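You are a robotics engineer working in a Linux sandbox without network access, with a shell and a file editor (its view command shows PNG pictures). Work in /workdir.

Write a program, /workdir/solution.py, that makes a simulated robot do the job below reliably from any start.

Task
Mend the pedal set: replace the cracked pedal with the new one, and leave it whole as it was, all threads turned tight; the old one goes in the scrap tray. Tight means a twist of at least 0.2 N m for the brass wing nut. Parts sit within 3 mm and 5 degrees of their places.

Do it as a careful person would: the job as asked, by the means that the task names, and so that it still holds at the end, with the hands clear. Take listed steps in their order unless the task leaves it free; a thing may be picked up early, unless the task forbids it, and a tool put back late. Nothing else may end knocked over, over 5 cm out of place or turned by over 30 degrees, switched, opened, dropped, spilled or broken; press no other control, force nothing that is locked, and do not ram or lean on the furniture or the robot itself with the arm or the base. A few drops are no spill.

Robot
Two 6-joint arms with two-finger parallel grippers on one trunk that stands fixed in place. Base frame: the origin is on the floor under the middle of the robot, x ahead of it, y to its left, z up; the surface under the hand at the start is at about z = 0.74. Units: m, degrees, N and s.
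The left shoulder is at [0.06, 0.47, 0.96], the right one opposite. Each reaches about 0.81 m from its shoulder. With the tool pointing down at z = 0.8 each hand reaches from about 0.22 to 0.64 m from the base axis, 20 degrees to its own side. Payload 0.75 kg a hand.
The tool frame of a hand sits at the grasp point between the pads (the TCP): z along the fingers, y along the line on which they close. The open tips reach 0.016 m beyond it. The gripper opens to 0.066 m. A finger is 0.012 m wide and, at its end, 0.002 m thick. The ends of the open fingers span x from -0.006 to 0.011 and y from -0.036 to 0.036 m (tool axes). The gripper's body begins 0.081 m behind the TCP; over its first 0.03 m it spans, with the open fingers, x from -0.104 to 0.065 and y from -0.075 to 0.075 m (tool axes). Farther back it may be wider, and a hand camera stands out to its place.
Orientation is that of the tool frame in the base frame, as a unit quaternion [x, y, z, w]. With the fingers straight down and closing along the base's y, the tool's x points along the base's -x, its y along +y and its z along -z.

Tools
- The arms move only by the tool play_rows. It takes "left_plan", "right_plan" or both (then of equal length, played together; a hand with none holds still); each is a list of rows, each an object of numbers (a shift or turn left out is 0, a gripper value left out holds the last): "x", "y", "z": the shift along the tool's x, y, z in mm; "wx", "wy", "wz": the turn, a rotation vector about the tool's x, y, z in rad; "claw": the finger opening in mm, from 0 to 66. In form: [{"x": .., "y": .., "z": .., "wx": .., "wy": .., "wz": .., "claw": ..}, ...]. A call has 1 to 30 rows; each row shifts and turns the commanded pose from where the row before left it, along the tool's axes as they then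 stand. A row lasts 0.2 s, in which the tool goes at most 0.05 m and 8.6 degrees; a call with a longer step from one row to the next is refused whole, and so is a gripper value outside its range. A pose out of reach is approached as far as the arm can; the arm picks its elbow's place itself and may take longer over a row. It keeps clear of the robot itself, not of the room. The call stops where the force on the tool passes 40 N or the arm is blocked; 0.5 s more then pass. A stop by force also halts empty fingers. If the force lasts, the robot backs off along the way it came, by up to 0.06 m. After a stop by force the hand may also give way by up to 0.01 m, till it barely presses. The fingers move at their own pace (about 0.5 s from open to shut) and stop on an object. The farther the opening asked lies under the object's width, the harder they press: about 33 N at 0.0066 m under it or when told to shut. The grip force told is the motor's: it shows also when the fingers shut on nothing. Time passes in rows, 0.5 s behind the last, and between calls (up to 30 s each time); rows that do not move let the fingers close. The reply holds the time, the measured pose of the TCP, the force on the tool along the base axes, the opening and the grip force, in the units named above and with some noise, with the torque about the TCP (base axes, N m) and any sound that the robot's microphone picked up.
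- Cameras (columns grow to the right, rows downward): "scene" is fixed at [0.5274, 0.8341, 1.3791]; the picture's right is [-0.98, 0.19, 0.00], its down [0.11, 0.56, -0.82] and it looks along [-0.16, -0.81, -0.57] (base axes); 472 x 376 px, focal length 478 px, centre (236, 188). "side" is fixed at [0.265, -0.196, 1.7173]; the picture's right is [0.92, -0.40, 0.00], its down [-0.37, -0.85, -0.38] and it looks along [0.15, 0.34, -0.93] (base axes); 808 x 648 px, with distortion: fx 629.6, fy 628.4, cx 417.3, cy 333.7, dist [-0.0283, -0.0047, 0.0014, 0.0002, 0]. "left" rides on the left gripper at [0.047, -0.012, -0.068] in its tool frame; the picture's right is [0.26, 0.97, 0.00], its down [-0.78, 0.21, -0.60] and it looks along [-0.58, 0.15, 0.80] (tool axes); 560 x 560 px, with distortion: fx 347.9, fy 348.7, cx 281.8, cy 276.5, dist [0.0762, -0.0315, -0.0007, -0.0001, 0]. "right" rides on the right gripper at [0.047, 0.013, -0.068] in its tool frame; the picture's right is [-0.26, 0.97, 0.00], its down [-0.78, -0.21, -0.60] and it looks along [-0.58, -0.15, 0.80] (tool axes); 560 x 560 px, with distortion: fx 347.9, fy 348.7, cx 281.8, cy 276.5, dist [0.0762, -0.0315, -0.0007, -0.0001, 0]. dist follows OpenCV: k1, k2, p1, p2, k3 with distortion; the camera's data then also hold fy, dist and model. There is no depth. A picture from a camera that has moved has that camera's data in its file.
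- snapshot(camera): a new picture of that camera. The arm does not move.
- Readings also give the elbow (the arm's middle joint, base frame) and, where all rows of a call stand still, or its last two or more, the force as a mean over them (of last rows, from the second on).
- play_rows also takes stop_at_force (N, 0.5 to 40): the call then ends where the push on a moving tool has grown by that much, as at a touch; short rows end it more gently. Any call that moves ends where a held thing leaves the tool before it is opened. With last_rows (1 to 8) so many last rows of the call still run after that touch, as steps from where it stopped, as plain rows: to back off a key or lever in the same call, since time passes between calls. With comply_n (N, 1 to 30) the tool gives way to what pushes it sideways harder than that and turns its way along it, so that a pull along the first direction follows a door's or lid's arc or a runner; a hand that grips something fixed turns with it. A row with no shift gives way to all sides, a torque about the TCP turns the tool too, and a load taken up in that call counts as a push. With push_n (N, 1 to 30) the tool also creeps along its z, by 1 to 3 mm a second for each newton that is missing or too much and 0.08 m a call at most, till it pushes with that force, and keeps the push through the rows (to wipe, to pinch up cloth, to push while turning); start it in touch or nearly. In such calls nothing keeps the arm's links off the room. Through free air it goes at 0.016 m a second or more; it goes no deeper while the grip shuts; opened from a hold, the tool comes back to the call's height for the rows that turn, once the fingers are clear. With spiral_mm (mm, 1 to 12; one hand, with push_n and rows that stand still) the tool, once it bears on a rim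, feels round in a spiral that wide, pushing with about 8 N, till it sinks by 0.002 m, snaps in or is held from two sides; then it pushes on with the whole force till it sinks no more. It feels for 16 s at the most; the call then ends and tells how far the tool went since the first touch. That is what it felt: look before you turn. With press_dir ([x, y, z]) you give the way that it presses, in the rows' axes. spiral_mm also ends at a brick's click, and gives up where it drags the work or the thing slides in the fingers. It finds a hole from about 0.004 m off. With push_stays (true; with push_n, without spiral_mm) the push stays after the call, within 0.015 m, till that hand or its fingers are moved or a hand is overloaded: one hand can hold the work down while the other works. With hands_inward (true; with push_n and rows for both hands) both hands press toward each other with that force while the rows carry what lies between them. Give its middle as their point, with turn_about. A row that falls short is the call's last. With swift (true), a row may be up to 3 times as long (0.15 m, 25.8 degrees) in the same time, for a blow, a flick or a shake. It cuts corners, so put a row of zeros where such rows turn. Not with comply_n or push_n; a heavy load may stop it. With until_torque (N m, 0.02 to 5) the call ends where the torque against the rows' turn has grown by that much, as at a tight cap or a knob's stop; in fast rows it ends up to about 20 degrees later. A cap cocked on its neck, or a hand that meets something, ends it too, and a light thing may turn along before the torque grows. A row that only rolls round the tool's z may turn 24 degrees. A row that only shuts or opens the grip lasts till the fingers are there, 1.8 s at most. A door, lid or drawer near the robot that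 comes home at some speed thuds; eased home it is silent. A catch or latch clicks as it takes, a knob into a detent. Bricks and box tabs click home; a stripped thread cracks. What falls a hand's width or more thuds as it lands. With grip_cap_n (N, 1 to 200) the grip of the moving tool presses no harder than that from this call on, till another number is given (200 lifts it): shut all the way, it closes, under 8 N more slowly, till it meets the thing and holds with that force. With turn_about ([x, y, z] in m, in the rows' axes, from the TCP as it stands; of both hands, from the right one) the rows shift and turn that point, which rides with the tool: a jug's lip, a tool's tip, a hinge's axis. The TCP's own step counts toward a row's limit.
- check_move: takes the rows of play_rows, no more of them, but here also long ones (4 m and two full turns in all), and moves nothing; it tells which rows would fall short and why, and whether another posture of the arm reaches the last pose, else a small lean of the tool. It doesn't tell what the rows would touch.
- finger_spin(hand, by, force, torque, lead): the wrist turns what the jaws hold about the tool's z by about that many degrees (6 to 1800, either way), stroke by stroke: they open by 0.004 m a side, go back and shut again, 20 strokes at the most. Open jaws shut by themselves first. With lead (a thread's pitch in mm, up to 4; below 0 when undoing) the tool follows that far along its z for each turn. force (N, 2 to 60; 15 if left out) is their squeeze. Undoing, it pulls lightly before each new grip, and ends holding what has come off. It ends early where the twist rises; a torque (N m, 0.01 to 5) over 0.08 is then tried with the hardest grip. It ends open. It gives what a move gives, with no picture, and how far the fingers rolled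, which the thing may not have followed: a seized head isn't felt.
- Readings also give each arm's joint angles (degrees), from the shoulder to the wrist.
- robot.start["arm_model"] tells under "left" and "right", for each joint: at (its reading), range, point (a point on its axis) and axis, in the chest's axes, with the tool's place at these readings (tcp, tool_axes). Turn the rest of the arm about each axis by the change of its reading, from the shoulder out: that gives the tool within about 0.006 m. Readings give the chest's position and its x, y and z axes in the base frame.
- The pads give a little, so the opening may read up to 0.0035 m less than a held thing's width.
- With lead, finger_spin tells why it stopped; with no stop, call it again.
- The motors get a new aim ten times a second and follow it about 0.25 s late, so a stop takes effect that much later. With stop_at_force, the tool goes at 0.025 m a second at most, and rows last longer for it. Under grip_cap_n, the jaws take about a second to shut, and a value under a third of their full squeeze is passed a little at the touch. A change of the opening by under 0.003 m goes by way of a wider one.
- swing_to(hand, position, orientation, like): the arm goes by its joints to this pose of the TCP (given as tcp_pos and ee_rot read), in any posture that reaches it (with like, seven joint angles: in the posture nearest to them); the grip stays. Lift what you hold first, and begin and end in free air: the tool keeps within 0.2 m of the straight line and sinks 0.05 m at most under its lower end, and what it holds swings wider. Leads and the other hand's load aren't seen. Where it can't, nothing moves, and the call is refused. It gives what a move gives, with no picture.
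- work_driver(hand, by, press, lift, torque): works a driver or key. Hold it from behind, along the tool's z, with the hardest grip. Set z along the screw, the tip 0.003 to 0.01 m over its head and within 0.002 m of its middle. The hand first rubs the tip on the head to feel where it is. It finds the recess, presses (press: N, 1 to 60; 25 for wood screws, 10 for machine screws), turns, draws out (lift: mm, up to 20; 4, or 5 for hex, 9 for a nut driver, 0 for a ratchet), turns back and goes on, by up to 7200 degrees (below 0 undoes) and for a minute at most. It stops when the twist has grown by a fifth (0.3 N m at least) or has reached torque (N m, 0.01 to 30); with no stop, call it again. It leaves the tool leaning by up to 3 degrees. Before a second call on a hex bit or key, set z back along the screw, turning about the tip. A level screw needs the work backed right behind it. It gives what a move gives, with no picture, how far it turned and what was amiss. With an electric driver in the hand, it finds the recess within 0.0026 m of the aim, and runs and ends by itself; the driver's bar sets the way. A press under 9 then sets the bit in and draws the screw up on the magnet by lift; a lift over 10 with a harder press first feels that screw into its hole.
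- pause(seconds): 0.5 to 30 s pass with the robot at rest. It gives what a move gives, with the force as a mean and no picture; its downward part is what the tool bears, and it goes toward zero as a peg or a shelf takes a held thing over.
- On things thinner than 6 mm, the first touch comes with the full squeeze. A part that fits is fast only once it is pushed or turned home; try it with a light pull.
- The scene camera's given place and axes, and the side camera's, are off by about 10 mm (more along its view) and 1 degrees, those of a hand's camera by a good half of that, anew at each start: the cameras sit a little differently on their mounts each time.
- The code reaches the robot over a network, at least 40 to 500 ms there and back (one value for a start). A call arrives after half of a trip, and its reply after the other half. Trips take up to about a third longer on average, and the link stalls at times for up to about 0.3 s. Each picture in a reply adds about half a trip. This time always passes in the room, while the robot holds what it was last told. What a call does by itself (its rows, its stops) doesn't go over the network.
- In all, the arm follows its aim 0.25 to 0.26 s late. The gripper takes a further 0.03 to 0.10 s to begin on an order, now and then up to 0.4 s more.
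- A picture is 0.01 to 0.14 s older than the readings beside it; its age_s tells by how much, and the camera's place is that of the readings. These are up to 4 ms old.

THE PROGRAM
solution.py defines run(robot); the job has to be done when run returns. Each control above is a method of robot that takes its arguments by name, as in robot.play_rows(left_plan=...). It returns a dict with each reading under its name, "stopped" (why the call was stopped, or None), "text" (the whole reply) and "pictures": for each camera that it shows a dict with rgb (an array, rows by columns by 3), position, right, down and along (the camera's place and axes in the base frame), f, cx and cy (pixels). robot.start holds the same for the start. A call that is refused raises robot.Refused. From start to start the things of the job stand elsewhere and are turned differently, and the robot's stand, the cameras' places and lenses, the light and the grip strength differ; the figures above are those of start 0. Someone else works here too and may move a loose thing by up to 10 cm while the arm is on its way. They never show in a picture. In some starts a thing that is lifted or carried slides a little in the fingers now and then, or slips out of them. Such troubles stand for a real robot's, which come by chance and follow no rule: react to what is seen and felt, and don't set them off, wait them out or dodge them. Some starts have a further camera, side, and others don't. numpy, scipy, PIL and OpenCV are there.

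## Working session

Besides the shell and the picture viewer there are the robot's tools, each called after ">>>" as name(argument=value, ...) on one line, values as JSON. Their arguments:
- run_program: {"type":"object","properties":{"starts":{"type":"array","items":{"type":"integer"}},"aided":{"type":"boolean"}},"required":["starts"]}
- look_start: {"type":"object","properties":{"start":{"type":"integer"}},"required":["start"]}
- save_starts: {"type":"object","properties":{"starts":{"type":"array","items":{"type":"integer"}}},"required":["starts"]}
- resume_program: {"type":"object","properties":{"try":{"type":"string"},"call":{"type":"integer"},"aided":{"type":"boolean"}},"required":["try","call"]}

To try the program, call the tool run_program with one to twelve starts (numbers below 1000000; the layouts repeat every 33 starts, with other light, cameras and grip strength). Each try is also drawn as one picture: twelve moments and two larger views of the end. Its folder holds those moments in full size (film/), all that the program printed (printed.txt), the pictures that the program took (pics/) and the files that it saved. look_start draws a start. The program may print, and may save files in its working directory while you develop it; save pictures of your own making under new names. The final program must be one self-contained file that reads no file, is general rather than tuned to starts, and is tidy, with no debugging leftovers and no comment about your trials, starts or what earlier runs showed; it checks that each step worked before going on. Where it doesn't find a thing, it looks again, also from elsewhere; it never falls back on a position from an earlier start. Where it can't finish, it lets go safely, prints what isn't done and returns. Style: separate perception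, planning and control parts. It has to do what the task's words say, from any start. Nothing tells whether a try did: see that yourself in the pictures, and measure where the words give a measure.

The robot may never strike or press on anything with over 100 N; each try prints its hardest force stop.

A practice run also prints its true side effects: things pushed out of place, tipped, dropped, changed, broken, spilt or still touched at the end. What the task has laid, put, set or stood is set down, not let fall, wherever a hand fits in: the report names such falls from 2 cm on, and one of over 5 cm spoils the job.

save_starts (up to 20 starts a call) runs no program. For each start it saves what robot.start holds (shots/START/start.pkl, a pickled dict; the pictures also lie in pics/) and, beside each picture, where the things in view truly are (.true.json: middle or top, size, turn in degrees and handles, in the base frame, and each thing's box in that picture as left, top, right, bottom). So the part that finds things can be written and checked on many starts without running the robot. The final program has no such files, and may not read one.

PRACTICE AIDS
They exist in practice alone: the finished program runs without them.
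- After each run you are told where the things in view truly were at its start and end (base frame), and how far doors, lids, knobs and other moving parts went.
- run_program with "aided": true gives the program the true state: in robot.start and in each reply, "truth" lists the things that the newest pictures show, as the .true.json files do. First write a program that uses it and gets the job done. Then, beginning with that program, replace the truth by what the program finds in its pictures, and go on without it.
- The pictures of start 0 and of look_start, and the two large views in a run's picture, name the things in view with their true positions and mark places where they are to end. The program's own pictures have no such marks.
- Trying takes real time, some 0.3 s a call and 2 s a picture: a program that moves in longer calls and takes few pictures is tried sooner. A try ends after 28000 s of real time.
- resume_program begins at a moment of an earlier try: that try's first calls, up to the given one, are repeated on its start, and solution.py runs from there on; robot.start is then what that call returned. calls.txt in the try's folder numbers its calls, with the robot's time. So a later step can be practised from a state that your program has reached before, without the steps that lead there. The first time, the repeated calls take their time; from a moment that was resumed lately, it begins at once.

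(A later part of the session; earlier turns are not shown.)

```bash
cd /workdir && ls && wc -l src/*.py *.py
```

```text
build.py
ctl.py
dev.py
e.py
fing.py
fing2.py
fing3.py
fm.pkl
fr.npy
fr.py
g.npy
g1.pkl
g1.py
g2.pkl
g2.py
g3.py
g4.pkl
g4.py
geo.py
mont.py
nom.pkl
pics
reach.py
runs
shots
solution.py
src
start0
t1.py
tab.py
v
vis.py
vl.py
x28.py
xlib.py
  129 src/a_geometry.py
  221 src/b_vision.py
   68 src/c_models.py
   37 src/d_hand_eye.py
   12 build.py
   61 ctl.py
   15 dev.py
   17 e.py
   27 fing.py
   65 fing2.py
   41 fing3.py
   22 fr.py
   10 g1.py
    6 g2.py
    5 g3.py
   30 g4.py
  131 geo.py
   13 mont.py
   16 reach.py
  175 solution.py
    9 t1.py
   15 tab.py
   32 vis.py
   13 vl.py
    3 x28.py
   62 xlib.py
 1235 total
```

```bash
cd /workdir && cat src/a_geometry.py src/b_vision.py src/c_models.py src/d_hand_eye.py build.py dev.py t1.py
```

```text
# ======================================================================================
# Geometry
# ======================================================================================

UP = np.array([0.0, 0.0, 1.0])
DOWN_AXES = np.diag([-1.0, 1.0, -1.0])
rad = np.radians


def unit(v):
    v = np.asarray(v, float)
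    return v / np.maximum(np.linalg.norm(v, axis=-1, keepdims=True), 1e-12)


def norm(v):
    return float(np.linalg.norm(v))


def wrap(angle, period=2 * np.pi):
    return (angle + period / 2) % period - period / 2


def rotation(vector):
    return cv2.Rodrigues(np.asarray(vector, float))[0]


def rotvec(R):
    return Rotation.from_matrix(R).as_rotvec()


def frame(R=None, p=(0, 0, 0)):
    T = np.eye(4)
    T[:3, 3] = p
    if R is not None:
        T[:3, :3] = R
    return T


def shift(x=0.0, y=0.0, z=0.0):
    return frame(None, (x, y, z))


def level(x, y, z, yaw):
    """The frame of a thing that stands upright."""
    return frame(rotation([0, 0, yaw]), (x, y, z))


def downward(p, yaw=0.0, pitch=0.0):
    """A tool pose with the fingers down; a positive pitch leans the wrist toward `yaw`."""
    return frame(rotation([0, 0, yaw]) @ rotation([0, pitch, 0]) @ DOWN_AXES, p)


def twist(v):
    return frame(rotation(v[3:6]), v[:3])


def untwist(T):
    return np.r_[T[:3, 3], rotvec(T[:3, :3])]


def inv(T):
    return frame(T[:3, :3].T, -T[:3, :3].T @ T[:3, 3])


def apply(T, points):
    return np.asarray(points, float) @ T[:3, :3].T + T[:3, 3]


def yaw_of(T):
    return float(np.arctan2(T[1, 0], T[0, 0]))


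def tilt_of(T):
    return float(np.arccos(np.clip(T[2, 2], -1, 1)))


def blend(A, B, t):
    """The pose a share `t` of the way from A to B."""
    turn = rotvec(A[:3, :3].T @ B[:3, :3])
    return frame(A[:3, :3] @ rotation(turn * t), A[:3, 3] + t * (B[:3, 3] - A[:3, 3]))


class Chain:
    """Kinematics of one arm, from the model in robot.start."""

    JOINTS = [0, 1, 3, 4, 5, 6]

    def __init__(self, model, chest):
        pick = self.JOINTS
        self.axes = unit(np.array(model["axis"])[pick]) @ chest[:3, :3].T
        self.points = apply(chest, np.array(model["point"])[pick])
        self.zero = rad(model["at"])[pick]
        self.limits = rad(model["range"])[pick]
        axes = Rotation.from_matrix(np.array(model["tool_axes"]).T).as_matrix()
        self.tool = chest @ frame(axes, model["tcp"])
        self.shoulder = self.points[1]
        self.span = norm(self.points[2] - self.points[1]) + norm(self.points[4] - self.points[2])
        self.hand_length = norm(self.tool[:3, 3] - self.points[4])

    def forward(self, q, jacobian=False):
        T, axes, points = np.eye(4), [], []
        for axis, point, angle in zip(self.axes, self.points, q - self.zero):
            axes.append(T[:3, :3] @ axis)
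            points.append(T[:3, :3] @ point + T[:3, 3])
            R = rotation(axis * angle)
            T = T @ frame(R, point - R @ point)
        T = T @ self.tool
        if not jacobian:
            return T
        return T, np.vstack([np.cross(axes, T[:3, 3] - points).T, np.array(axes).T])

    def inverse(self, T, q):
        """The joint angles for T that are reached from `q`."""
        q = q.copy()
        for _ in range(40):
            F, J = self.forward(q, True)
            error = np.r_[T[:3, 3] - F[:3, 3], rotvec(T[:3, :3] @ F[:3, :3].T)]
            if abs(error).max() < 2e-6:
                break
            step = np.linalg.solve(J.T @ J + 1e-7 * np.eye(6), J.T @ error)
            q += step / max(1.0, abs(step).max() / 0.5)
            q[2] = max(q[2], 0.02)
        return q

    def stretch(self, T):
        """The distance from the shoulder to the wrist, less the most it can be."""
        return norm(apply(T, [0, 0, -self.hand_length]) - self.shoulder) - self.span


# ======================================================================================
# Perception: pictures, outline models and fitting one to the other
# ======================================================================================

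BRIGHTER = unit([1, 1, 1])
BLUER = unit([-1, 0, 1])
ANY = np.zeros(3)


def sample(image, uv):
    """The image at real-valued pixel places of any array shape."""
    uv = np.asarray(uv, np.float32)
    flat = uv.reshape(-1, 2)
    count = len(flat)
    grid = np.concatenate([flat, np.zeros((1024 - count % 1024, 2), np.float32)])
    values = cv2.remap(image, grid.reshape(-1, 1024, 2), None, cv2.INTER_LINEAR,
                       borderMode=cv2.BORDER_REPLICATE)
    return values.reshape((-1,) + image.shape[2:])[:count].reshape(uv.shape[:-1] + image.shape[2:])


class View:
    """One picture with its lens and its camera's pose (camera to base)."""

    def __init__(self, picture):
        self.rgb = picture["rgb"]
        self.focal = np.array([picture["f"], picture.get("fy", picture["f"])])
        self.centre = np.array([picture["cx"], picture["cy"]])
        self.dist = np.array(picture.get("dist", np.zeros(5)), float)
        axes = np.stack([picture["right"], picture["down"], picture["along"]], 1)
        self.pose = frame(Rotation.from_matrix(axes).as_matrix(), picture["position"])
        self.image = cv2.GaussianBlur(self.rgb.astype(np.float32), (0, 0), 0.7)
        self.free = np.zeros(self.rgb.shape[:2], np.float32)
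        self.free[3:-3, 3:-3] = 1

    def pixels(self, points):
        """Pixel places of points in camera axes."""
        z = np.maximum(points[..., 2], 1e-3)
        x, y = points[..., 0] / z, points[..., 1] / z
        k1, k2, p1, p2, k3 = self.dist
        r2 = np.minimum(x * x + y * y, 2.0)
        gain = 1 + r2 * (k1 + r2 * (k2 + r2 * k3))
        bent = np.stack([x * gain + 2 * p1 * x * y + p2 * (r2 + 2 * x * x),
                         y * gain + p1 * (r2 + 2 * y * y) + 2 * p2 * x * y], -1)
        return bent * self.focal + self.centre

    def project(self, points):
        return self.pixels(apply(inv(self.pose), points))

    def hide(self, outline, margin=4):
        """Leave the inside of a pixel polygon out of all further measuring."""
        mask = np.zeros(self.free.shape, np.uint8)
        cv2.fillPoly(mask, [np.clip(outline, -5000, 5000).astype(np.int32)], 1)
        self.free *= 1 - cv2.dilate(mask, np.ones((2 * margin + 1,) * 2, np.uint8))

    def edges(self, uv, normal, reach, contrast, count=3):
        """The strongest edges along each normal: their offsets in pixels and strengths."""
        steps = np.arange(-reach - 2.5, reach + 2.51, 0.5)
        line = uv[:, None] + steps[None, :, None] * normal[:, None]
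        side = np.c_[-normal[:, 1], normal[:, 0]][:, None]
        profile = sum(sample(self.image, line + k * side) for k in (-1.2, 0, 1.2)) / 3
        slope = np.linalg.norm(profile[:, 2:] - profile[:, :-2], axis=2)
        before, at, after = slope[:, 1:-3], slope[:, 2:-2], slope[:, 3:-1]
        change = np.log((profile[:, 6:] + 10) / (profile[:, :-6] + 10))
        strength = np.where(contrast.any(1)[:, None], (change * contrast[:, None]).sum(2),
                            np.linalg.norm(change, axis=2) * 0.6)
        strength = strength * ((at > before) & (at >= after))
        offset = steps[3:-3] + 0.25 * (before - after) / np.minimum(before - 2 * at + after, -1e-6)
        best = np.argsort(-strength, 1)[:, :count]
        return np.take_along_axis(offset, best, 1), np.take_along_axis(strength, best, 1)


class Shape:
    """Points on the edges of a thing, with the two faces that meet at each, and its solids.

    An edge is used where it is an outline (one face seen), a `crease` also where both are
    seen. `contrast` tells how the colour changes from the inside out, if that is known.
    """

    def __init__(self):
        self.table = np.zeros((0, 18))
        self.solids = []

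    def add(self, points, tangent, face_a, face_b, bevel=0.0, crease=False, contrast=ANY,
            weight=1.0):
        count = len(points)
        columns = [np.broadcast_to(v, (count, 3))
                   for v in (points, unit(tangent), unit(face_a), unit(face_b), contrast)]
        extra = np.broadcast_to([bevel, crease, weight], (count, 3))
        self.table = np.vstack([self.table, np.hstack(columns + [extra])])

    def line(self, start, end, face_a, face_b, step=0.005, **kind):
        start, end = np.array(start, float), np.array(end, float)
        count = max(1, int(round(norm(end - start) / step)))
        points = start + ((np.arange(count) + 0.5) / count)[:, None] * (end - start)
        self.add(points, end - start, face_a, face_b, **kind)

    def prism(self, outline, low, high, parts="tb", **kind):
        """Top (t), upright (s) and bottom (b) edges over an anticlockwise outline."""
        outline = np.array(outline, float)
        along = unit(np.roll(outline, -1, 0) - outline)
        faces = np.c_[along[:, 1], -along[:, 0], np.zeros(len(outline))]
        for i, (a, b) in enumerate(zip(outline, np.roll(outline, -1, 0))):
            if "t" in parts:
                self.line([*a, high], [*b, high], faces[i], UP, **kind)
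            if "b" in parts:
                self.line([*a, low], [*b, low], faces[i], -UP, **kind)
            if "s" in parts:
                self.line([*a, low], [*a, high], faces[i - 1], faces[i], **kind)

    def box(self, low, high, parts="tsb", **kind):
        (x0, y0, z0), (x1, y1, z1) = low, high
        self.prism([(x0, y0), (x1, y0), (x1, y1), (x0, y1)], z0, z1, parts, **kind)
        self.solids.append((np.array(low, float), np.array(high, float)))

    def ring(self, centre, radius, count, hole=False, face=UP, **kind):
        angle = np.arange(count) * 2 * np.pi / count
        out = np.c_[np.cos(angle), np.sin(angle), np.zeros(count)]
        self.add(np.array(centre) + radius * out, np.cross(UP, out), face, -out if hole else out,
                 **kind)

    def include(self, other, offset=(0, 0, 0), edges=True):
        if edges:
            table = other.table.copy()
            table[:, :3] += offset
            self.table = np.vstack([self.table, table])
        self.solids += [(low + offset, high + offset) for low, high in other.solids]
        return self

    def hidden(self, points, eye):
        """Which of the points lie behind one of the solids."""
        if not self.solids or not len(points):
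            return np.zeros(len(points), bool)
        low, high = np.array(self.solids).transpose(1, 0, 2)[:, :, None]
        ray = unit(eye - points)
        ray = np.where(abs(ray) < 1e-9, 1e-9, ray)
        a, b = (low + 0.0006 - points) / ray, (high - 0.0006 - points) / ray
        near, far = np.minimum(a, b).max(2), np.maximum(a, b).min(2)
        return ((near < far) & (far > 0.002) & (near < norm(eye - points[0]))).any(0)

    def outline(self, view, to_camera):
        """The edge points that the view shows: points, pixels, outward normals, table rows."""
        eye = inv(to_camera)[:3, 3]
        t = self.table
        ray = unit(eye - t[:, :3])
        a, b = (ray * t[:, 6:9]).sum(1), (ray * t[:, 9:12]).sum(1)
        rim = a * b < 0
        keep = rim | ((t[:, 16] > 0) & (a > 0))
        t, ray, rim = t[keep], ray[keep], rim[keep]
        corner = t[:, 6:9] + t[:, 9:12]
        out = unit(np.cross(t[:, 3:6], ray))
        lean = np.where(rim, (out * corner).sum(1), (out * t[:, 9:12]).sum(1))
        out *= np.where(lean < 0, -1, 1)[:, None]
        points = t[:, :3] + t[:, 15:16] * (np.where(rim[:, None], out, unit(corner)) - corner)
        in_camera = apply(to_camera, points)
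        uv = view.pixels(in_camera)
        along = unit(view.pixels(apply(to_camera, points + 1e-4 * t[:, 3:6])) - uv)
        normal = np.c_[along[:, 1], -along[:, 0]]
        outward = view.pixels(apply(to_camera, points + 1e-4 * out)) - uv
        normal *= np.where((outward * normal).sum(1) < 0, -1, 1)[:, None]
        seen = (sample(view.free, uv) > 0.9) & (in_camera[:, 2] > 0.02)
        seen[seen] = ~self.hidden(t[seen, :3], eye)
        return points[seen], uv[seen], normal[seen], t[seen]


class Fit(NamedTuple):
    x: np.ndarray         # the fitted numbers
    share: float          # how much of the outline in sight lies on an edge
    count: int            # how many points do
    spread: np.ndarray    # standard deviation of each number
    shares: list          # the share in each view


def refine(views, shapes, place, start, prior, reaches=(10, 6, 4, 2.5, 2), mean=None,
           jitter=(0.0003, 0.0012)):
    """Fit numbers x so that the shape, placed by place(x, view) in camera axes, lies on edges.

    `prior` is the standard deviation of x about `mean`; each view may also be off by `jitter`.
    """
    if isinstance(shapes, Shape):
        shapes = [shapes] * len(views)
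    size = len(start)
    x = np.r_[start, np.zeros(6 * len(views))]
    centre = np.r_[start if mean is None else mean, np.zeros(6 * len(views))]
    stiffness = 1 / np.r_[prior, np.tile(np.repeat(jitter, 3), len(views))] ** 2

    def placed(values, k):
        return twist(values[size + 6 * k:size + 6 * k + 6]) @ place(values[:size], views[k])

    for reach in reaches:
        found = []
        for k, (view, shape) in enumerate(zip(views, shapes)):
            points, uv, normal, rows = shape.outline(view, placed(x, k))
            offset, strength = view.edges(uv, normal, reach, rows[:, 12:15])
            strength = np.clip(strength, 0, 0.25) * (strength > 0.045) / 0.25
            T = place(x[:size], view)
            chain = np.stack([untwist(place(x[:size] + 1e-6 * e, view) @ inv(T)) / 1e-6
                              for e in np.eye(size)], 1)
            found.append((points, uv, normal, offset, strength, rows[:, 17], chain))
        for scale in (reach / 2, reach / 3, reach / 4, reach / 5):
            H, g, hits = np.diag(stiffness), stiffness * (centre - x), []
            for k, (points, uv, normal, offset, strength, weight, chain) in enumerate(found):
                P = apply(placed(x, k), points)
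                gap = offset - ((views[k].pixels(P) - uv) * normal).sum(1)[:, None]
                score = strength / (1 + (gap / scale) ** 2)
                pick = np.arange(len(P)), score.argmax(1)
                gap, w = gap[pick], score[pick] * weight / max(scale, 0.6) ** 2
                hits.append((abs(gap) < 1.2) & (strength[pick] > 0))
                slope = normal * views[k].focal / P[:, 2:]
                slope = np.c_[slope, -(slope * P[:, :2]).sum(1) / P[:, 2]]
                J6 = np.c_[slope, np.cross(P, slope)]
                J = np.c_[J6 @ chain, J6]
                columns = np.r_[np.arange(size), size + 6 * k + np.arange(6)]
                H[np.ix_(columns, columns)] += J.T @ (J * w[:, None])
                g[columns] += J.T @ (w * gap)
            x = x + np.linalg.solve(H, g)
    every = np.concatenate(hits)
    return Fit(x[:size], float(every.sum() / max(len(every), 1)), int(every.sum()),
               np.sqrt(np.diag(np.linalg.inv(H)))[:size],
               [float(h.sum() / max(len(h), 1)) for h in hits])


# ======================================================================================
# Perception: what the things look like
# ======================================================================================

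# A finger's outline against the picture, as (x, distance out from the pad, z) in tool axes:
# across the tip, back along the pad's far side, and back along the near outer side.
FINGER_EDGES = np.array([[[0.0069, 0.0001, 0.0166], [-0.0041, 0.0001, 0.0163]],
                         [[-0.0022, 0.0001, 0.0158], [-0.0254, 0.0065, -0.0482]],
                         [[0.0080, 0.0025, 0.0158], [0.0175, 0.0225, -0.0312]]])
FINGER_TIP = 0.016

# The pedal set in its own frame: x to the player's right, y to the back, z up from the bench.
HALF_LENGTH, HALF_WIDTH = 0.125, 0.0675
RIM_TOP, COVER_TOP, HANDLE_TOP = 0.060, 0.072, 0.0944
STUDS = np.array([[-0.092, 0.018], [0.092, 0.018]])
PEDAL_SLOTS = (-0.06, 0.0, 0.06)


def camera_mount(hand):
    """Where a hand's camera is meant to sit (camera to tool)."""
    side = 1 if hand == "right" else -1
    along = unit([-0.5770, -0.1526 * side, 0.8023])
    right = unit([-0.1526 * side, 0.5770, 0])
    return frame(np.stack([right, np.cross(along, right), along], 1),
                 [0.0474, 0.0125 * side, -0.0675])


def finger_edges(width, side):
    edges = FINGER_EDGES.copy()
    edges[..., 1] = side * (edges[..., 1] + width / 2)
    return edges


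def finger_shape(width):
    shape = Shape()
    for side in (-1, 1):
        tip, far, near = finger_edges(width, side)
        inward = np.array([0, -side, 0])
        for edge, out, first, last, count in ((tip, inward, 0.15, 0.85, 6),
                                              (far, inward, 0.04, 1.0, 24),
                                              (near, np.array([1, 0, 0]), 0.04, 1.0, 20)):
            points = edge[0] + np.linspace(first, last, count)[:, None] * (edge[1] - edge[0])
            facing = unit([0.047, 0, -0.068] - points)
            shape.add(points, edge[1] - edge[0], facing, unit(out - 0.0 * facing), crease=True,
                      contrast=BRIGHTER)
    return shape


def cover_shape():
    shape = Shape()
    shape.box([-HALF_LENGTH, -HALF_WIDTH, RIM_TOP], [HALF_LENGTH, HALF_WIDTH, COVER_TOP], "t",
              bevel=0.0025, contrast=BLUER, step=0.006)
    shape.box([-0.046, -0.019, COVER_TOP], [0.046, 0.019, HANDLE_TOP], "")
    for x in (-0.026, 0.026):
        shape.ring([x, 0, HANDLE_TOP], 0.0108, 24, hole=True, crease=True, contrast=-BRIGHTER)
    return shape


def closed_shape():
    shape = cover_shape()
    shape.box([-HALF_LENGTH, -HALF_WIDTH, 0.0003], [HALF_LENGTH, HALF_WIDTH, RIM_TOP], "sb",
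              bevel=0.001, contrast=BLUER, step=0.006)
    for x in PEDAL_SLOTS:
        shape.box([x - 0.009, -0.09, 0.03], [x + 0.009, 0.094, 0.046], "")
        shape.box([x - 0.02 + 0.2 * x, -0.153, 0.03], [x + 0.02 + 0.2 * x, -0.09, 0.042], "")
    return shape


# ======================================================================================
# Perception: finding the cameras on the hands, and the joints' true zero
# ======================================================================================


def find_mount(hand, views, width):
    """Where the hand's camera truly sits (camera to tool), from the open fingers' outline."""
    meant, shape = camera_mount(hand), finger_shape(width)
    points, _, normal, _ = shape.outline(views[0], inv(meant))
    steps = np.arange(-0.02, 0.0201, 0.001)
    moves = np.stack(np.meshgrid(steps, steps, steps[::2]), -1).reshape(-1, 3)
    uv = views[0].pixels(apply(inv(meant), points)[None] - moves[:, None])
    bright = np.mean([np.log(view.image.max(2) + 8) for view in views], 0)
    bright = cv2.GaussianBlur(bright, (0, 0), 2.5)
    inside = sample(views[0].free, uv)
    step = np.clip(sample(bright, uv + 5 * normal) - sample(bright, uv - 5 * normal), -0.3, 0.6)
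    score = (step * inside).sum(1) / np.maximum(inside.sum(1), 60)

    def mount(x):
        return meant @ twist(x)

    fit = refine(views, shape, lambda x, view: inv(mount(x)),
                 np.r_[moves[score.argmax()], 0, 0, 0], [0.007] * 3 + [0.007] * 3,
                 mean=np.zeros(6), jitter=(1e-6, 1e-6))
    return mount(fit.x), fit


def hide_fingers(view, mount, width):
    for side in (-1, 1):
        _, far, near = finger_edges(width, side)
        t = np.linspace(0, 1, 12)[:, None]
        far = view.pixels(apply(inv(mount), far[0] + 1.1 * t * (far[1] - far[0])))
        near = view.pixels(apply(inv(mount), near[0] + 1.5 * t * (near[1] - near[0])))
        border = [[2500 * side, near[-1, 1]], [2500 * side, 3000], [far[-1, 0], 3000]]
        view.hide(np.vstack([far[::-1], near, border]))


import glob,sys
HEAD='''import time
from typing import NamedTuple

import cv2
import numpy as np
from scipy.spatial.transform import Rotation

'''
def source(extra=()):
    return HEAD+''.join(open(f).read() for f in sorted(glob.glob('src/*.py')))+''.join(open(f).read() for f in extra)
if __name__=='__main__': open('solution.py','w').write(source(sys.argv[1:]))
import build,pickle,glob,json
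exec(compile(build.source(),'src','exec'))
from mont import load,montage,save
from vl import getlog,gam
np.set_printoptions(precision=3,suppress=True,linewidth=200)
def chain_of(st,h): return Chain(st['arm_model'][h],frame(np.array(st['chest axes']).T,st['chest position']))
def draw(V,S,T,im=None,z=1,col=(0,255,0),org=(0,0),nrm=0):
    if im is None: im=cv2.resize(gam(V.rgb),None,fx=z,fy=z,interpolation=cv2.INTER_CUBIC)
    P,uv,n,t=S.outline(V,T); f=lambda a:tuple(np.round(((a-org+.5)*z-.5)*8).astype(int).tolist())
    for a,b in zip(uv,n):
        cv2.circle(im,f(a),8,col,-1,cv2.LINE_AA,3)
        if nrm: cv2.line(im,f(a),f(a+nrm*b),(255,0,0),1,cv2.LINE_AA,3)
    return im
def truthT(truth,name='housing cover'):
    t=[t for t in truth if t['name']==name][0]; return level(*t['centre'][:2],.74,rad(t['yaw']))
from dev import *
FM,FV=pickle.load(open('fm.pkl','rb')); D=[]
for s in range(33):
    st=load(s)
    for k,h in enumerate(('left','right')):
        V=View(st['pictures'][h]); M,f=find_mount(h,[V],st[h+'_gripper_width'])
        d=np.r_[M[:3,3]-camera_mount(h)[:3,3],rotvec(camera_mount(h)[:3,:3].T@M[:3,:3])]-FV[2*s+k]; D.append(np.r_[d*1e3,f.share,f.count])
D=np.array(D); print(D.mean(0),D.std(0),abs(D-D.mean(0)).max(0),D[:,6].min(),sep='\n')
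save('v/m.png',draw(V,finger_shape(.066),inv(M),nrm=6))
```

```bash
cd /workdir && cat xlib.py ctl.py x28.py e.py vl.py mont.py tab.py
```

```text
import pickle
DOWN=np.array([[-1.,0,0],[0,1,0],[0,0,-1]])
def Rv(v): return Rot.from_rotvec(np.radians(v)).as_matrix()
def rz(d): return Rz(np.radians(d))
np.set_printoptions(precision=2,suppress=True,linewidth=200)
class X:
    def __init__(s,robot,model,dq):
        s.robot=robot; s.r=robot.start; s.log=[]; s.dq={h:np.radians(dq.get(h,np.zeros(6))) for h in('left','right')}; s.m={}
        for h,m in model.items():
            k=[0,1,3,4,5,6]; s.m[h]=(unit(np.array(m['axis'])[k]),np.array(m['point'])[k]+[0,0,.96],np.radians(np.array(m['at'])[k]),frame(Rot.from_matrix(np.array(m['tool_axes']).T).as_matrix(),np.array(m['tcp'])+[0,0,.96]))
    def q(s,h): return np.radians(s.r[h+'_joint angles'])[[0,1,3,4,5,6]]
    def fk(s,h,q):
        m=s.m[h];T=np.eye(4)
        for a,p,d in zip(m[0],m[1],q-m[2]):
            R=cv2.Rodrigues(a*d)[0]; T=T@frame(R,p-R@p)
        return T@m[3]
    def read(s,h): return frame(Rot.from_quat(s.r[h+'_ee_rot']).as_matrix(),s.r[h+'_tcp_pos'])
    def pose(s,h):
        q=s.q(h); return s.fk(h,q+s.dq[h])@inv(s.fk(h,q))@s.read(h)
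    def call(s,name,**k):
        r=getattr(s.robot,name)(**k)
        if 'left_tcp_pos' in r: s.r=r
        return r
    def extra(s):
        return [l for l in s.r['text'].split('\n') if not l.startswith(('left_','right_','chest','t:','left joints','right joints'))]
    def show(s,h,tag='',H=np.eye(4)):
        r=s.r; T=inv(H)@s.pose(h)
        print(tag,'p',T[:3,3]*1e3,'z',np.degrees(T[:2,2]),'yaw %.1f'%np.degrees(np.arctan2(-T[1,0],-T[0,0])),'F',r[h+'_force'],'T',r[h+'_wrist_torque'],'w',r[h+'_gripper_width'],r[h+'_gripper_force'],*s.extra())
    def rows(s,h,T,step=0.03,astep=7):
        T0=s.pose(h); R0=T0[:3,:3]
        w=Rot.from_matrix(R0.T@T[:3,:3]).as_rotvec(); d=T[:3,3]-T0[:3,3]
        n=int(max(1,np.ceil(np.linalg.norm(d)/step),np.ceil(np.degrees(np.linalg.norm(w))/astep)))
        rows=[]
        for i in range(n):
            Ri=R0@Rot.from_rotvec(w*i/n).as_matrix(); t=Ri.T@d/n*1000
            rows.append(dict(x=t[0],y=t[1],z=t[2],wx=w[0]/n,wy=w[1]/n,wz=w[2]/n))
        return [{k:float(v) for k,v in r.items()} for r in rows]
    def go(s,h,T,it=1,step=0.03,tol=.0004,**k):
        for j in range(it):
            e=untwist(inv(s.pose(h))@T)
            if np.linalg.norm(e[:3])<tol and np.linalg.norm(e[3:])<tol*15: break
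            rows=s.rows(h,T,step)
            for i in range(0,len(rows),30):
                r=s.call('play_rows',**{h+'_plan':rows[i:i+30]},**k)
                if r['stopped']: print('STOP',r['stopped']); return r
        return s.r
    def rel(s,h,d,**k): return s.go(h,frame(None,d)@s.pose(h),**k)
    def play(s,h,rows,**k): return s.call('play_rows',**{h+'_plan':rows},**k)
    def claw(s,h,w,**k): return s.play(h,[{'claw':w}],**k)
    def snap(s,cam,tag='',names=()):
        r=s.robot.snapshot(camera=cam)
        p=r['pictures'][cam]
        s.log.append(dict(tag=tag,cam=cam,pic=p,r={k:v for k,v in s.r.items() if k not in('pictures','text','truth')},truth=r.get('truth'),pose=s.pose(cam) if cam in s.m else None))
        for t in r.get('truth') or []:
            if any(n in t['name'] for n in names): print('   ',t['name'],t.get('centre'),t.get('size'),t.get('yaw'),t.get('tilt'),t.get('foot_top_z'))
        return p
    def dump(s): pickle.dump(s.log,open('log.pkl','wb'))
CAMP={'left':np.array([.047,-.012,-.068]),'right':np.array([.047,.013,-.068])}
CAMA={'left':np.array([-.58,.15,.8]),'right':np.array([-.58,-.15,.8])}
def look(h,target,dist,R):
    return frame(R,np.array(target)-R@(CAMP[h]+unit(CAMA[h])*dist))
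def at(p,yaw,pitch=0): return frame(rz(yaw)@Rv([0,pitch,0])@DOWN,p)
JOINTS=[0,1,3,4,5,6]
class Chain:
    def __init__(s,model,chest):
        s.axes=unit(np.array(model['axis'])[JOINTS]); s.points=np.array(model['point'])[JOINTS]+chest
        s.zero=np.radians(model['at'])[JOINTS]; s.limits=np.radians(model['range'])[JOINTS]
        s.tool=frame(Rot.from_matrix(np.array(model['tool_axes']).T).as_matrix(),np.array(model['tcp'])+chest); s.shoulder=s.points[1]
    def fk(s,q,jac=False):
        T=np.eye(4);A=[];P=[]
        for a,p,d in zip(s.axes,s.points,q-s.zero):
            A.append(T[:3,:3]@a);P.append(T[:3,:3]@p+T[:3,3]); R=cv2.Rodrigues(a*d)[0]; T=T@frame(R,p-R@p)
        T=T@s.tool
        return (T,np.vstack([np.cross(A,T[:3,3]-P).T,np.array(A).T])) if jac else T
    def ik(s,T,q):
        q=q.copy()
        for _ in range(40):
            F,J=s.fk(q,True); e=np.r_[T[:3,3]-F[:3,3],cv2.Rodrigues(T[:3,:3]@F[:3,:3].T)[0][:,0]]
            if abs(e).max()<2e-6: break
            d=np.linalg.solve(J.T@J+1e-7*np.eye(6),J.T@e); q+=d/max(1,abs(d).max()/.5); q[2]=max(q[2],.02)
        return q
    def lag(s,q):
        r=np.linalg.norm((app(s.fk(q),[0,0,-.15])-s.shoulder)[:2])
        return np.radians([0,-2.3*r,-.55,0,0,0]),np.radians([.27,1.5*r,.43,.18,.13,.4])
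class Arm:
    def __init__(s,x,h,model,dq):
        s.x=x;s.h=h;s.chain=Chain(model,np.array([0,0,.96])); s.dq=np.radians(dq); s.slack=np.zeros(6); s.q=None; s.update()
    def update(s,step=None):
        r=s.x.r; q=s.chain.ik(frame(Rot.from_quat(r[s.h+'_ee_rot']).as_matrix(),r[s.h+'_tcp_pos']),np.radians(r[s.h+'_joint angles'])[JOINTS])
        s.q=q; s.pose=s.chain.fk(q+s.dq)
    def path(s,T,step,astep):
        T0=s.pose; w=Rot.from_matrix(T0[:3,:3].T@T[:3,:3]).as_rotvec(); d=T[:3,3]-T0[:3,3]
        n=int(max(1,np.ceil(np.linalg.norm(d)/step),np.ceil(np.degrees(np.linalg.norm(w))/astep)))
        return [frame(T0[:3,:3]@Rot.from_rotvec(w*i/n).as_matrix(),T0[:3,3]+d*i/n) for i in range(1,n+1)]
    def follow(s,poses,**k):
        c=s.chain
        for i in range(0,len(poses),30):
            q=s.q; slack=s.slack.copy(); sag,band=c.lag(q); aim=c.fk(q+sag+slack); rows=[]
            for T in poses[i:i+30]:
                nq=c.ik(T,q+s.dq)-s.dq; sag,band=c.lag(nq); d=nq-q; f=np.clip(d/np.radians(.12),-1,1)
                slack=np.clip(f*band+(1-abs(f))*slack*.8,-band,band); q=nq; new=c.fk(q+sag+slack); v=untwist(inv(aim)@new); aim=new
                rows.append(dict(zip(('x','y','z','wx','wy','wz'),map(float,np.r_[v[:3]*1e3,v[3:]]))))
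            q0=s.q; r=s.x.call('play_rows',**{s.h+'_plan':rows},**k)
            if r['stopped']: s.slack[:]=0; return r
            seen=np.clip(slack+q-s.q,-band,band); moved=np.clip((abs(s.q-q0)-np.radians(.15))/np.radians(.3),0,1)*.7
            s.slack=seen+moved*(slack-seen)
        return r
    def error(s,T):
        e=untwist(inv(s.pose)@T); return max(np.linalg.norm(e[:3]),np.linalg.norm(e[3:])*.06)
    def go(s,T,it=1,step=.03,tol=.0005,**k):
        for j in range(it):
            if s.error(T)<tol: break
            r=s.follow(s.path(T,step,7),**k)
            if r['stopped']: print('STOP',r['stopped']); break
        return s.x.r
class Y(X):
    def __init__(s,robot,model,dq):
        X.__init__(s,robot,model,dq); s.a={h:Arm(s,h,model[h],dq.get(h,np.zeros(6))) for h in model}
    def call(s,name,**k):
        r=X.call(s,name,**k)
        for a in s.a.values(): a.update()
        return r
    def go(s,h,T,**k): return s.a[h].go(T,**k)
MODEL= {'left': {'at': [0.69, -13.08, 0.0, 114.25, 0.06, 79.91, 0.61], 'range': [[-175.0, 175.0], [-104.0, 70.0], [0.0, 0.0], [2.0, 178.0], [-175.0, 175.0], [-105.0, 126.0], [-175.0, 175.0]], 'point': [[0.06, 0.47, -0.0481], [0.06, 0.47, 0.0], [0.06, 0.47, 0.0], [0.0501, 0.4701, 0.3057], [0.2463, 0.4677, 0.267], [0.3444, 0.4665, 0.2476], [0.3424, 0.4665, 0.1429]], 'axis': [[0.0, 0.0, -1.0], [0.0121, 0.9999, 0.0], [0.0, 0.0, 0.0], [0.0121, 0.9999, 0.0], [-0.981, 0.0119, 0.1937], [0.0119, 0.9999, -0.0009], [0.0188, 0.0007, 0.9998]], 'slides': [False, False, False, False, False, False, False], 'tcp': [0.3407, 0.4664, 0.0479], 'tool_axes': [[-0.9998, 0.0005, 0.018], [0.0005, 1.0, -0.0007], [-0.018, -0.0007, -0.9998]]}, 'right': {'at': [66.45, 52.16, 0.0, 23.68, 0.06, 105.62, 65.89], 'range': [[-175.0, 175.0], [-104.0, 70.0], [0.0,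 0.0], [2.0, 178.0], [-175.0, 175.0], [-105.0, 126.0], [-175.0, 175.0]], 'point': [[0.06, -0.47, -0.048], [0.06, -0.47, 0.0], [0.06, -0.47, 0.0], [0.1693, -0.2193, 0.137], [0.2467, -0.0415, 0.1859], [0.2855, 0.0473, 0.2104], [0.2843, 0.0449, 0.1057]], 'axis': [[0.0, 0.0, 1.0], [-0.9167, 0.3996, 0.0], [0.0, 0.0, 0.0], [-0.9167, 0.3996, 0.0], [0.3874, 0.8889, 0.2445], [-0.9168, 0.3993, 0.0011], [-0.0112, -0.023, -0.9997]], 'slides': [False, False, False, False, False, False, False], 'tcp': [0.2833, 0.0427, 0.0107], 'tool_axes': [[-0.9999, -0.0091, 0.0106], [-0.0094, 0.9997, -0.0229], [-0.0104, -0.023, -0.9997]]}}
DQ={'left':[0.66,-0.03,0.13,-1.87,0.34,-0.98]}
H=frame(rz(-91.21),[.453+.0015,.217-.00094,.74])
def run(robot):
    x=Y(robot,MODEL,DQ); h='left'; A=x.a[h]
    try:
        x.go('right',at([0.3,-0.3,1.0],0))
        P=lambda z,yaw: H@at([-.092,.018,z],yaw)
        x.go(h,P(.17,0)); x.claw(h,46); x.go(h,P(.125,0),it=2); x.go(h,P(.100,0),it=2,step=.01); x.go(h,P(.0925,0),it=3,step=.003)
        z=.0925
        for i in range(30):
            x.claw(h,0); p0=app(inv(H),x.pose(h)[:3,3])*1e3; w=x.r['left_gripper_width']
            x.play(h,[{'wz':-np.pi/9}]*9); A.slack[5]=-np.radians(.4); p1=app(inv(H),x.pose(h)[:3,3])*1e3
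            x.play(h,[{'z':-5}]*2); p2=app(inv(H),x.pose(h)[:3,3])*1e3; F=x.r['left_force']
            print(i,p0,p1,p2,w,F,*x.extra())
            if i%4==0 or p2[2]-p1[2]>5: x.snap(h,'t',['nut'])
            if p2[2]-p1[2]>5: break
            x.play(h,[{'z':5}]*2)
            x.claw(h,46); x.play(h,[{'wz':np.pi/9}]*9); A.slack[5]=np.radians(.4); z+=.0005; x.go(h,P(z,0),it=2,tol=.001)
    finally: x.dump()
import sys,pickle,glob
from mont import *
def getlog(run,start=None):
    if isinstance(run,str) and ':' in run: run,start=run.split(':')
    d=sorted(glob.glob(f'runs/{int(run):03d}_'+('*' if start is None else f'start{start}')))[0]
    return pickle.load(open(d+'/log.pkl','rb'))
def gam(i,g=.7): return (255*(i/255.)**g).astype(np.uint8)
if __name__=='__main__':
    L=getlog(sys.argv[1]); idx=list(map(int,sys.argv[3:])) or range(len(L))
    ims=[]
    for i in idx:
        im=gam(L[i]['pic']['rgb']); cv2.putText(im,f"{i} {L[i]['tag']}",(5,15),0,0.5,(0,255,0),1); ims.append(im)
    save('v/m.png',montage(ims,int(sys.argv[2])))
import pickle,sys,cv2,numpy as np
def load(s): return pickle.load(open(f'shots/{s}/start.pkl','rb'))
def montage(ims,cols,h=None):
    H=max(i.shape[0] for i in ims);W=max(i.shape[1] for i in ims)
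    rows=(len(ims)+cols-1)//cols
    o=np.zeros((rows*H,cols*W,3),np.uint8)
    for k,i in enumerate(ims):
        o[k//cols*H:k//cols*H+i.shape[0],k%cols*W:k%cols*W+i.shape[1]]=i
    return o
def save(n,rgb): cv2.imwrite(n,np.ascontiguousarray(rgb[...,::-1]))
if __name__=='__main__':
    cam=sys.argv[1]; ss=list(map(int,sys.argv[3:]))
    save('v/m.png',montage([load(s)['pictures'][cam]['rgb'] for s in ss],int(sys.argv[2])))
import pickle,json,glob,os
import numpy as np
for s in range(33):
    d=pickle.load(open(f'shots/{s}/start.pkl','rb'))
    th={}
    for f in glob.glob(f'shots/{s}/pics/*.true.json'):
        for t in json.load(open(f))['things']:
            key=(t['name'],tuple(t.get('centre',t.get('top'))))
            th[key]=t
    print('==',s,list(d['pictures']), 'L',d['left_tcp_pos'],'R',d['right_tcp_pos'],'chest',d['chest position'], 'scene',d['pictures']['scene']['position'], d['pictures']['scene']['rgb'].shape, d['pictures']['left']['rgb'].shape,d['pictures']['left']['f'])
    out=[]
    for (n,c),t in sorted(th.items()):
        if 'pedal' in n or 'scrap' in n:
            out.append(f"{n.replace(' pedal','').replace('pedal ','')}{list(c)}y{t['yaw']}")
    print('   ',' '.join(out))
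```

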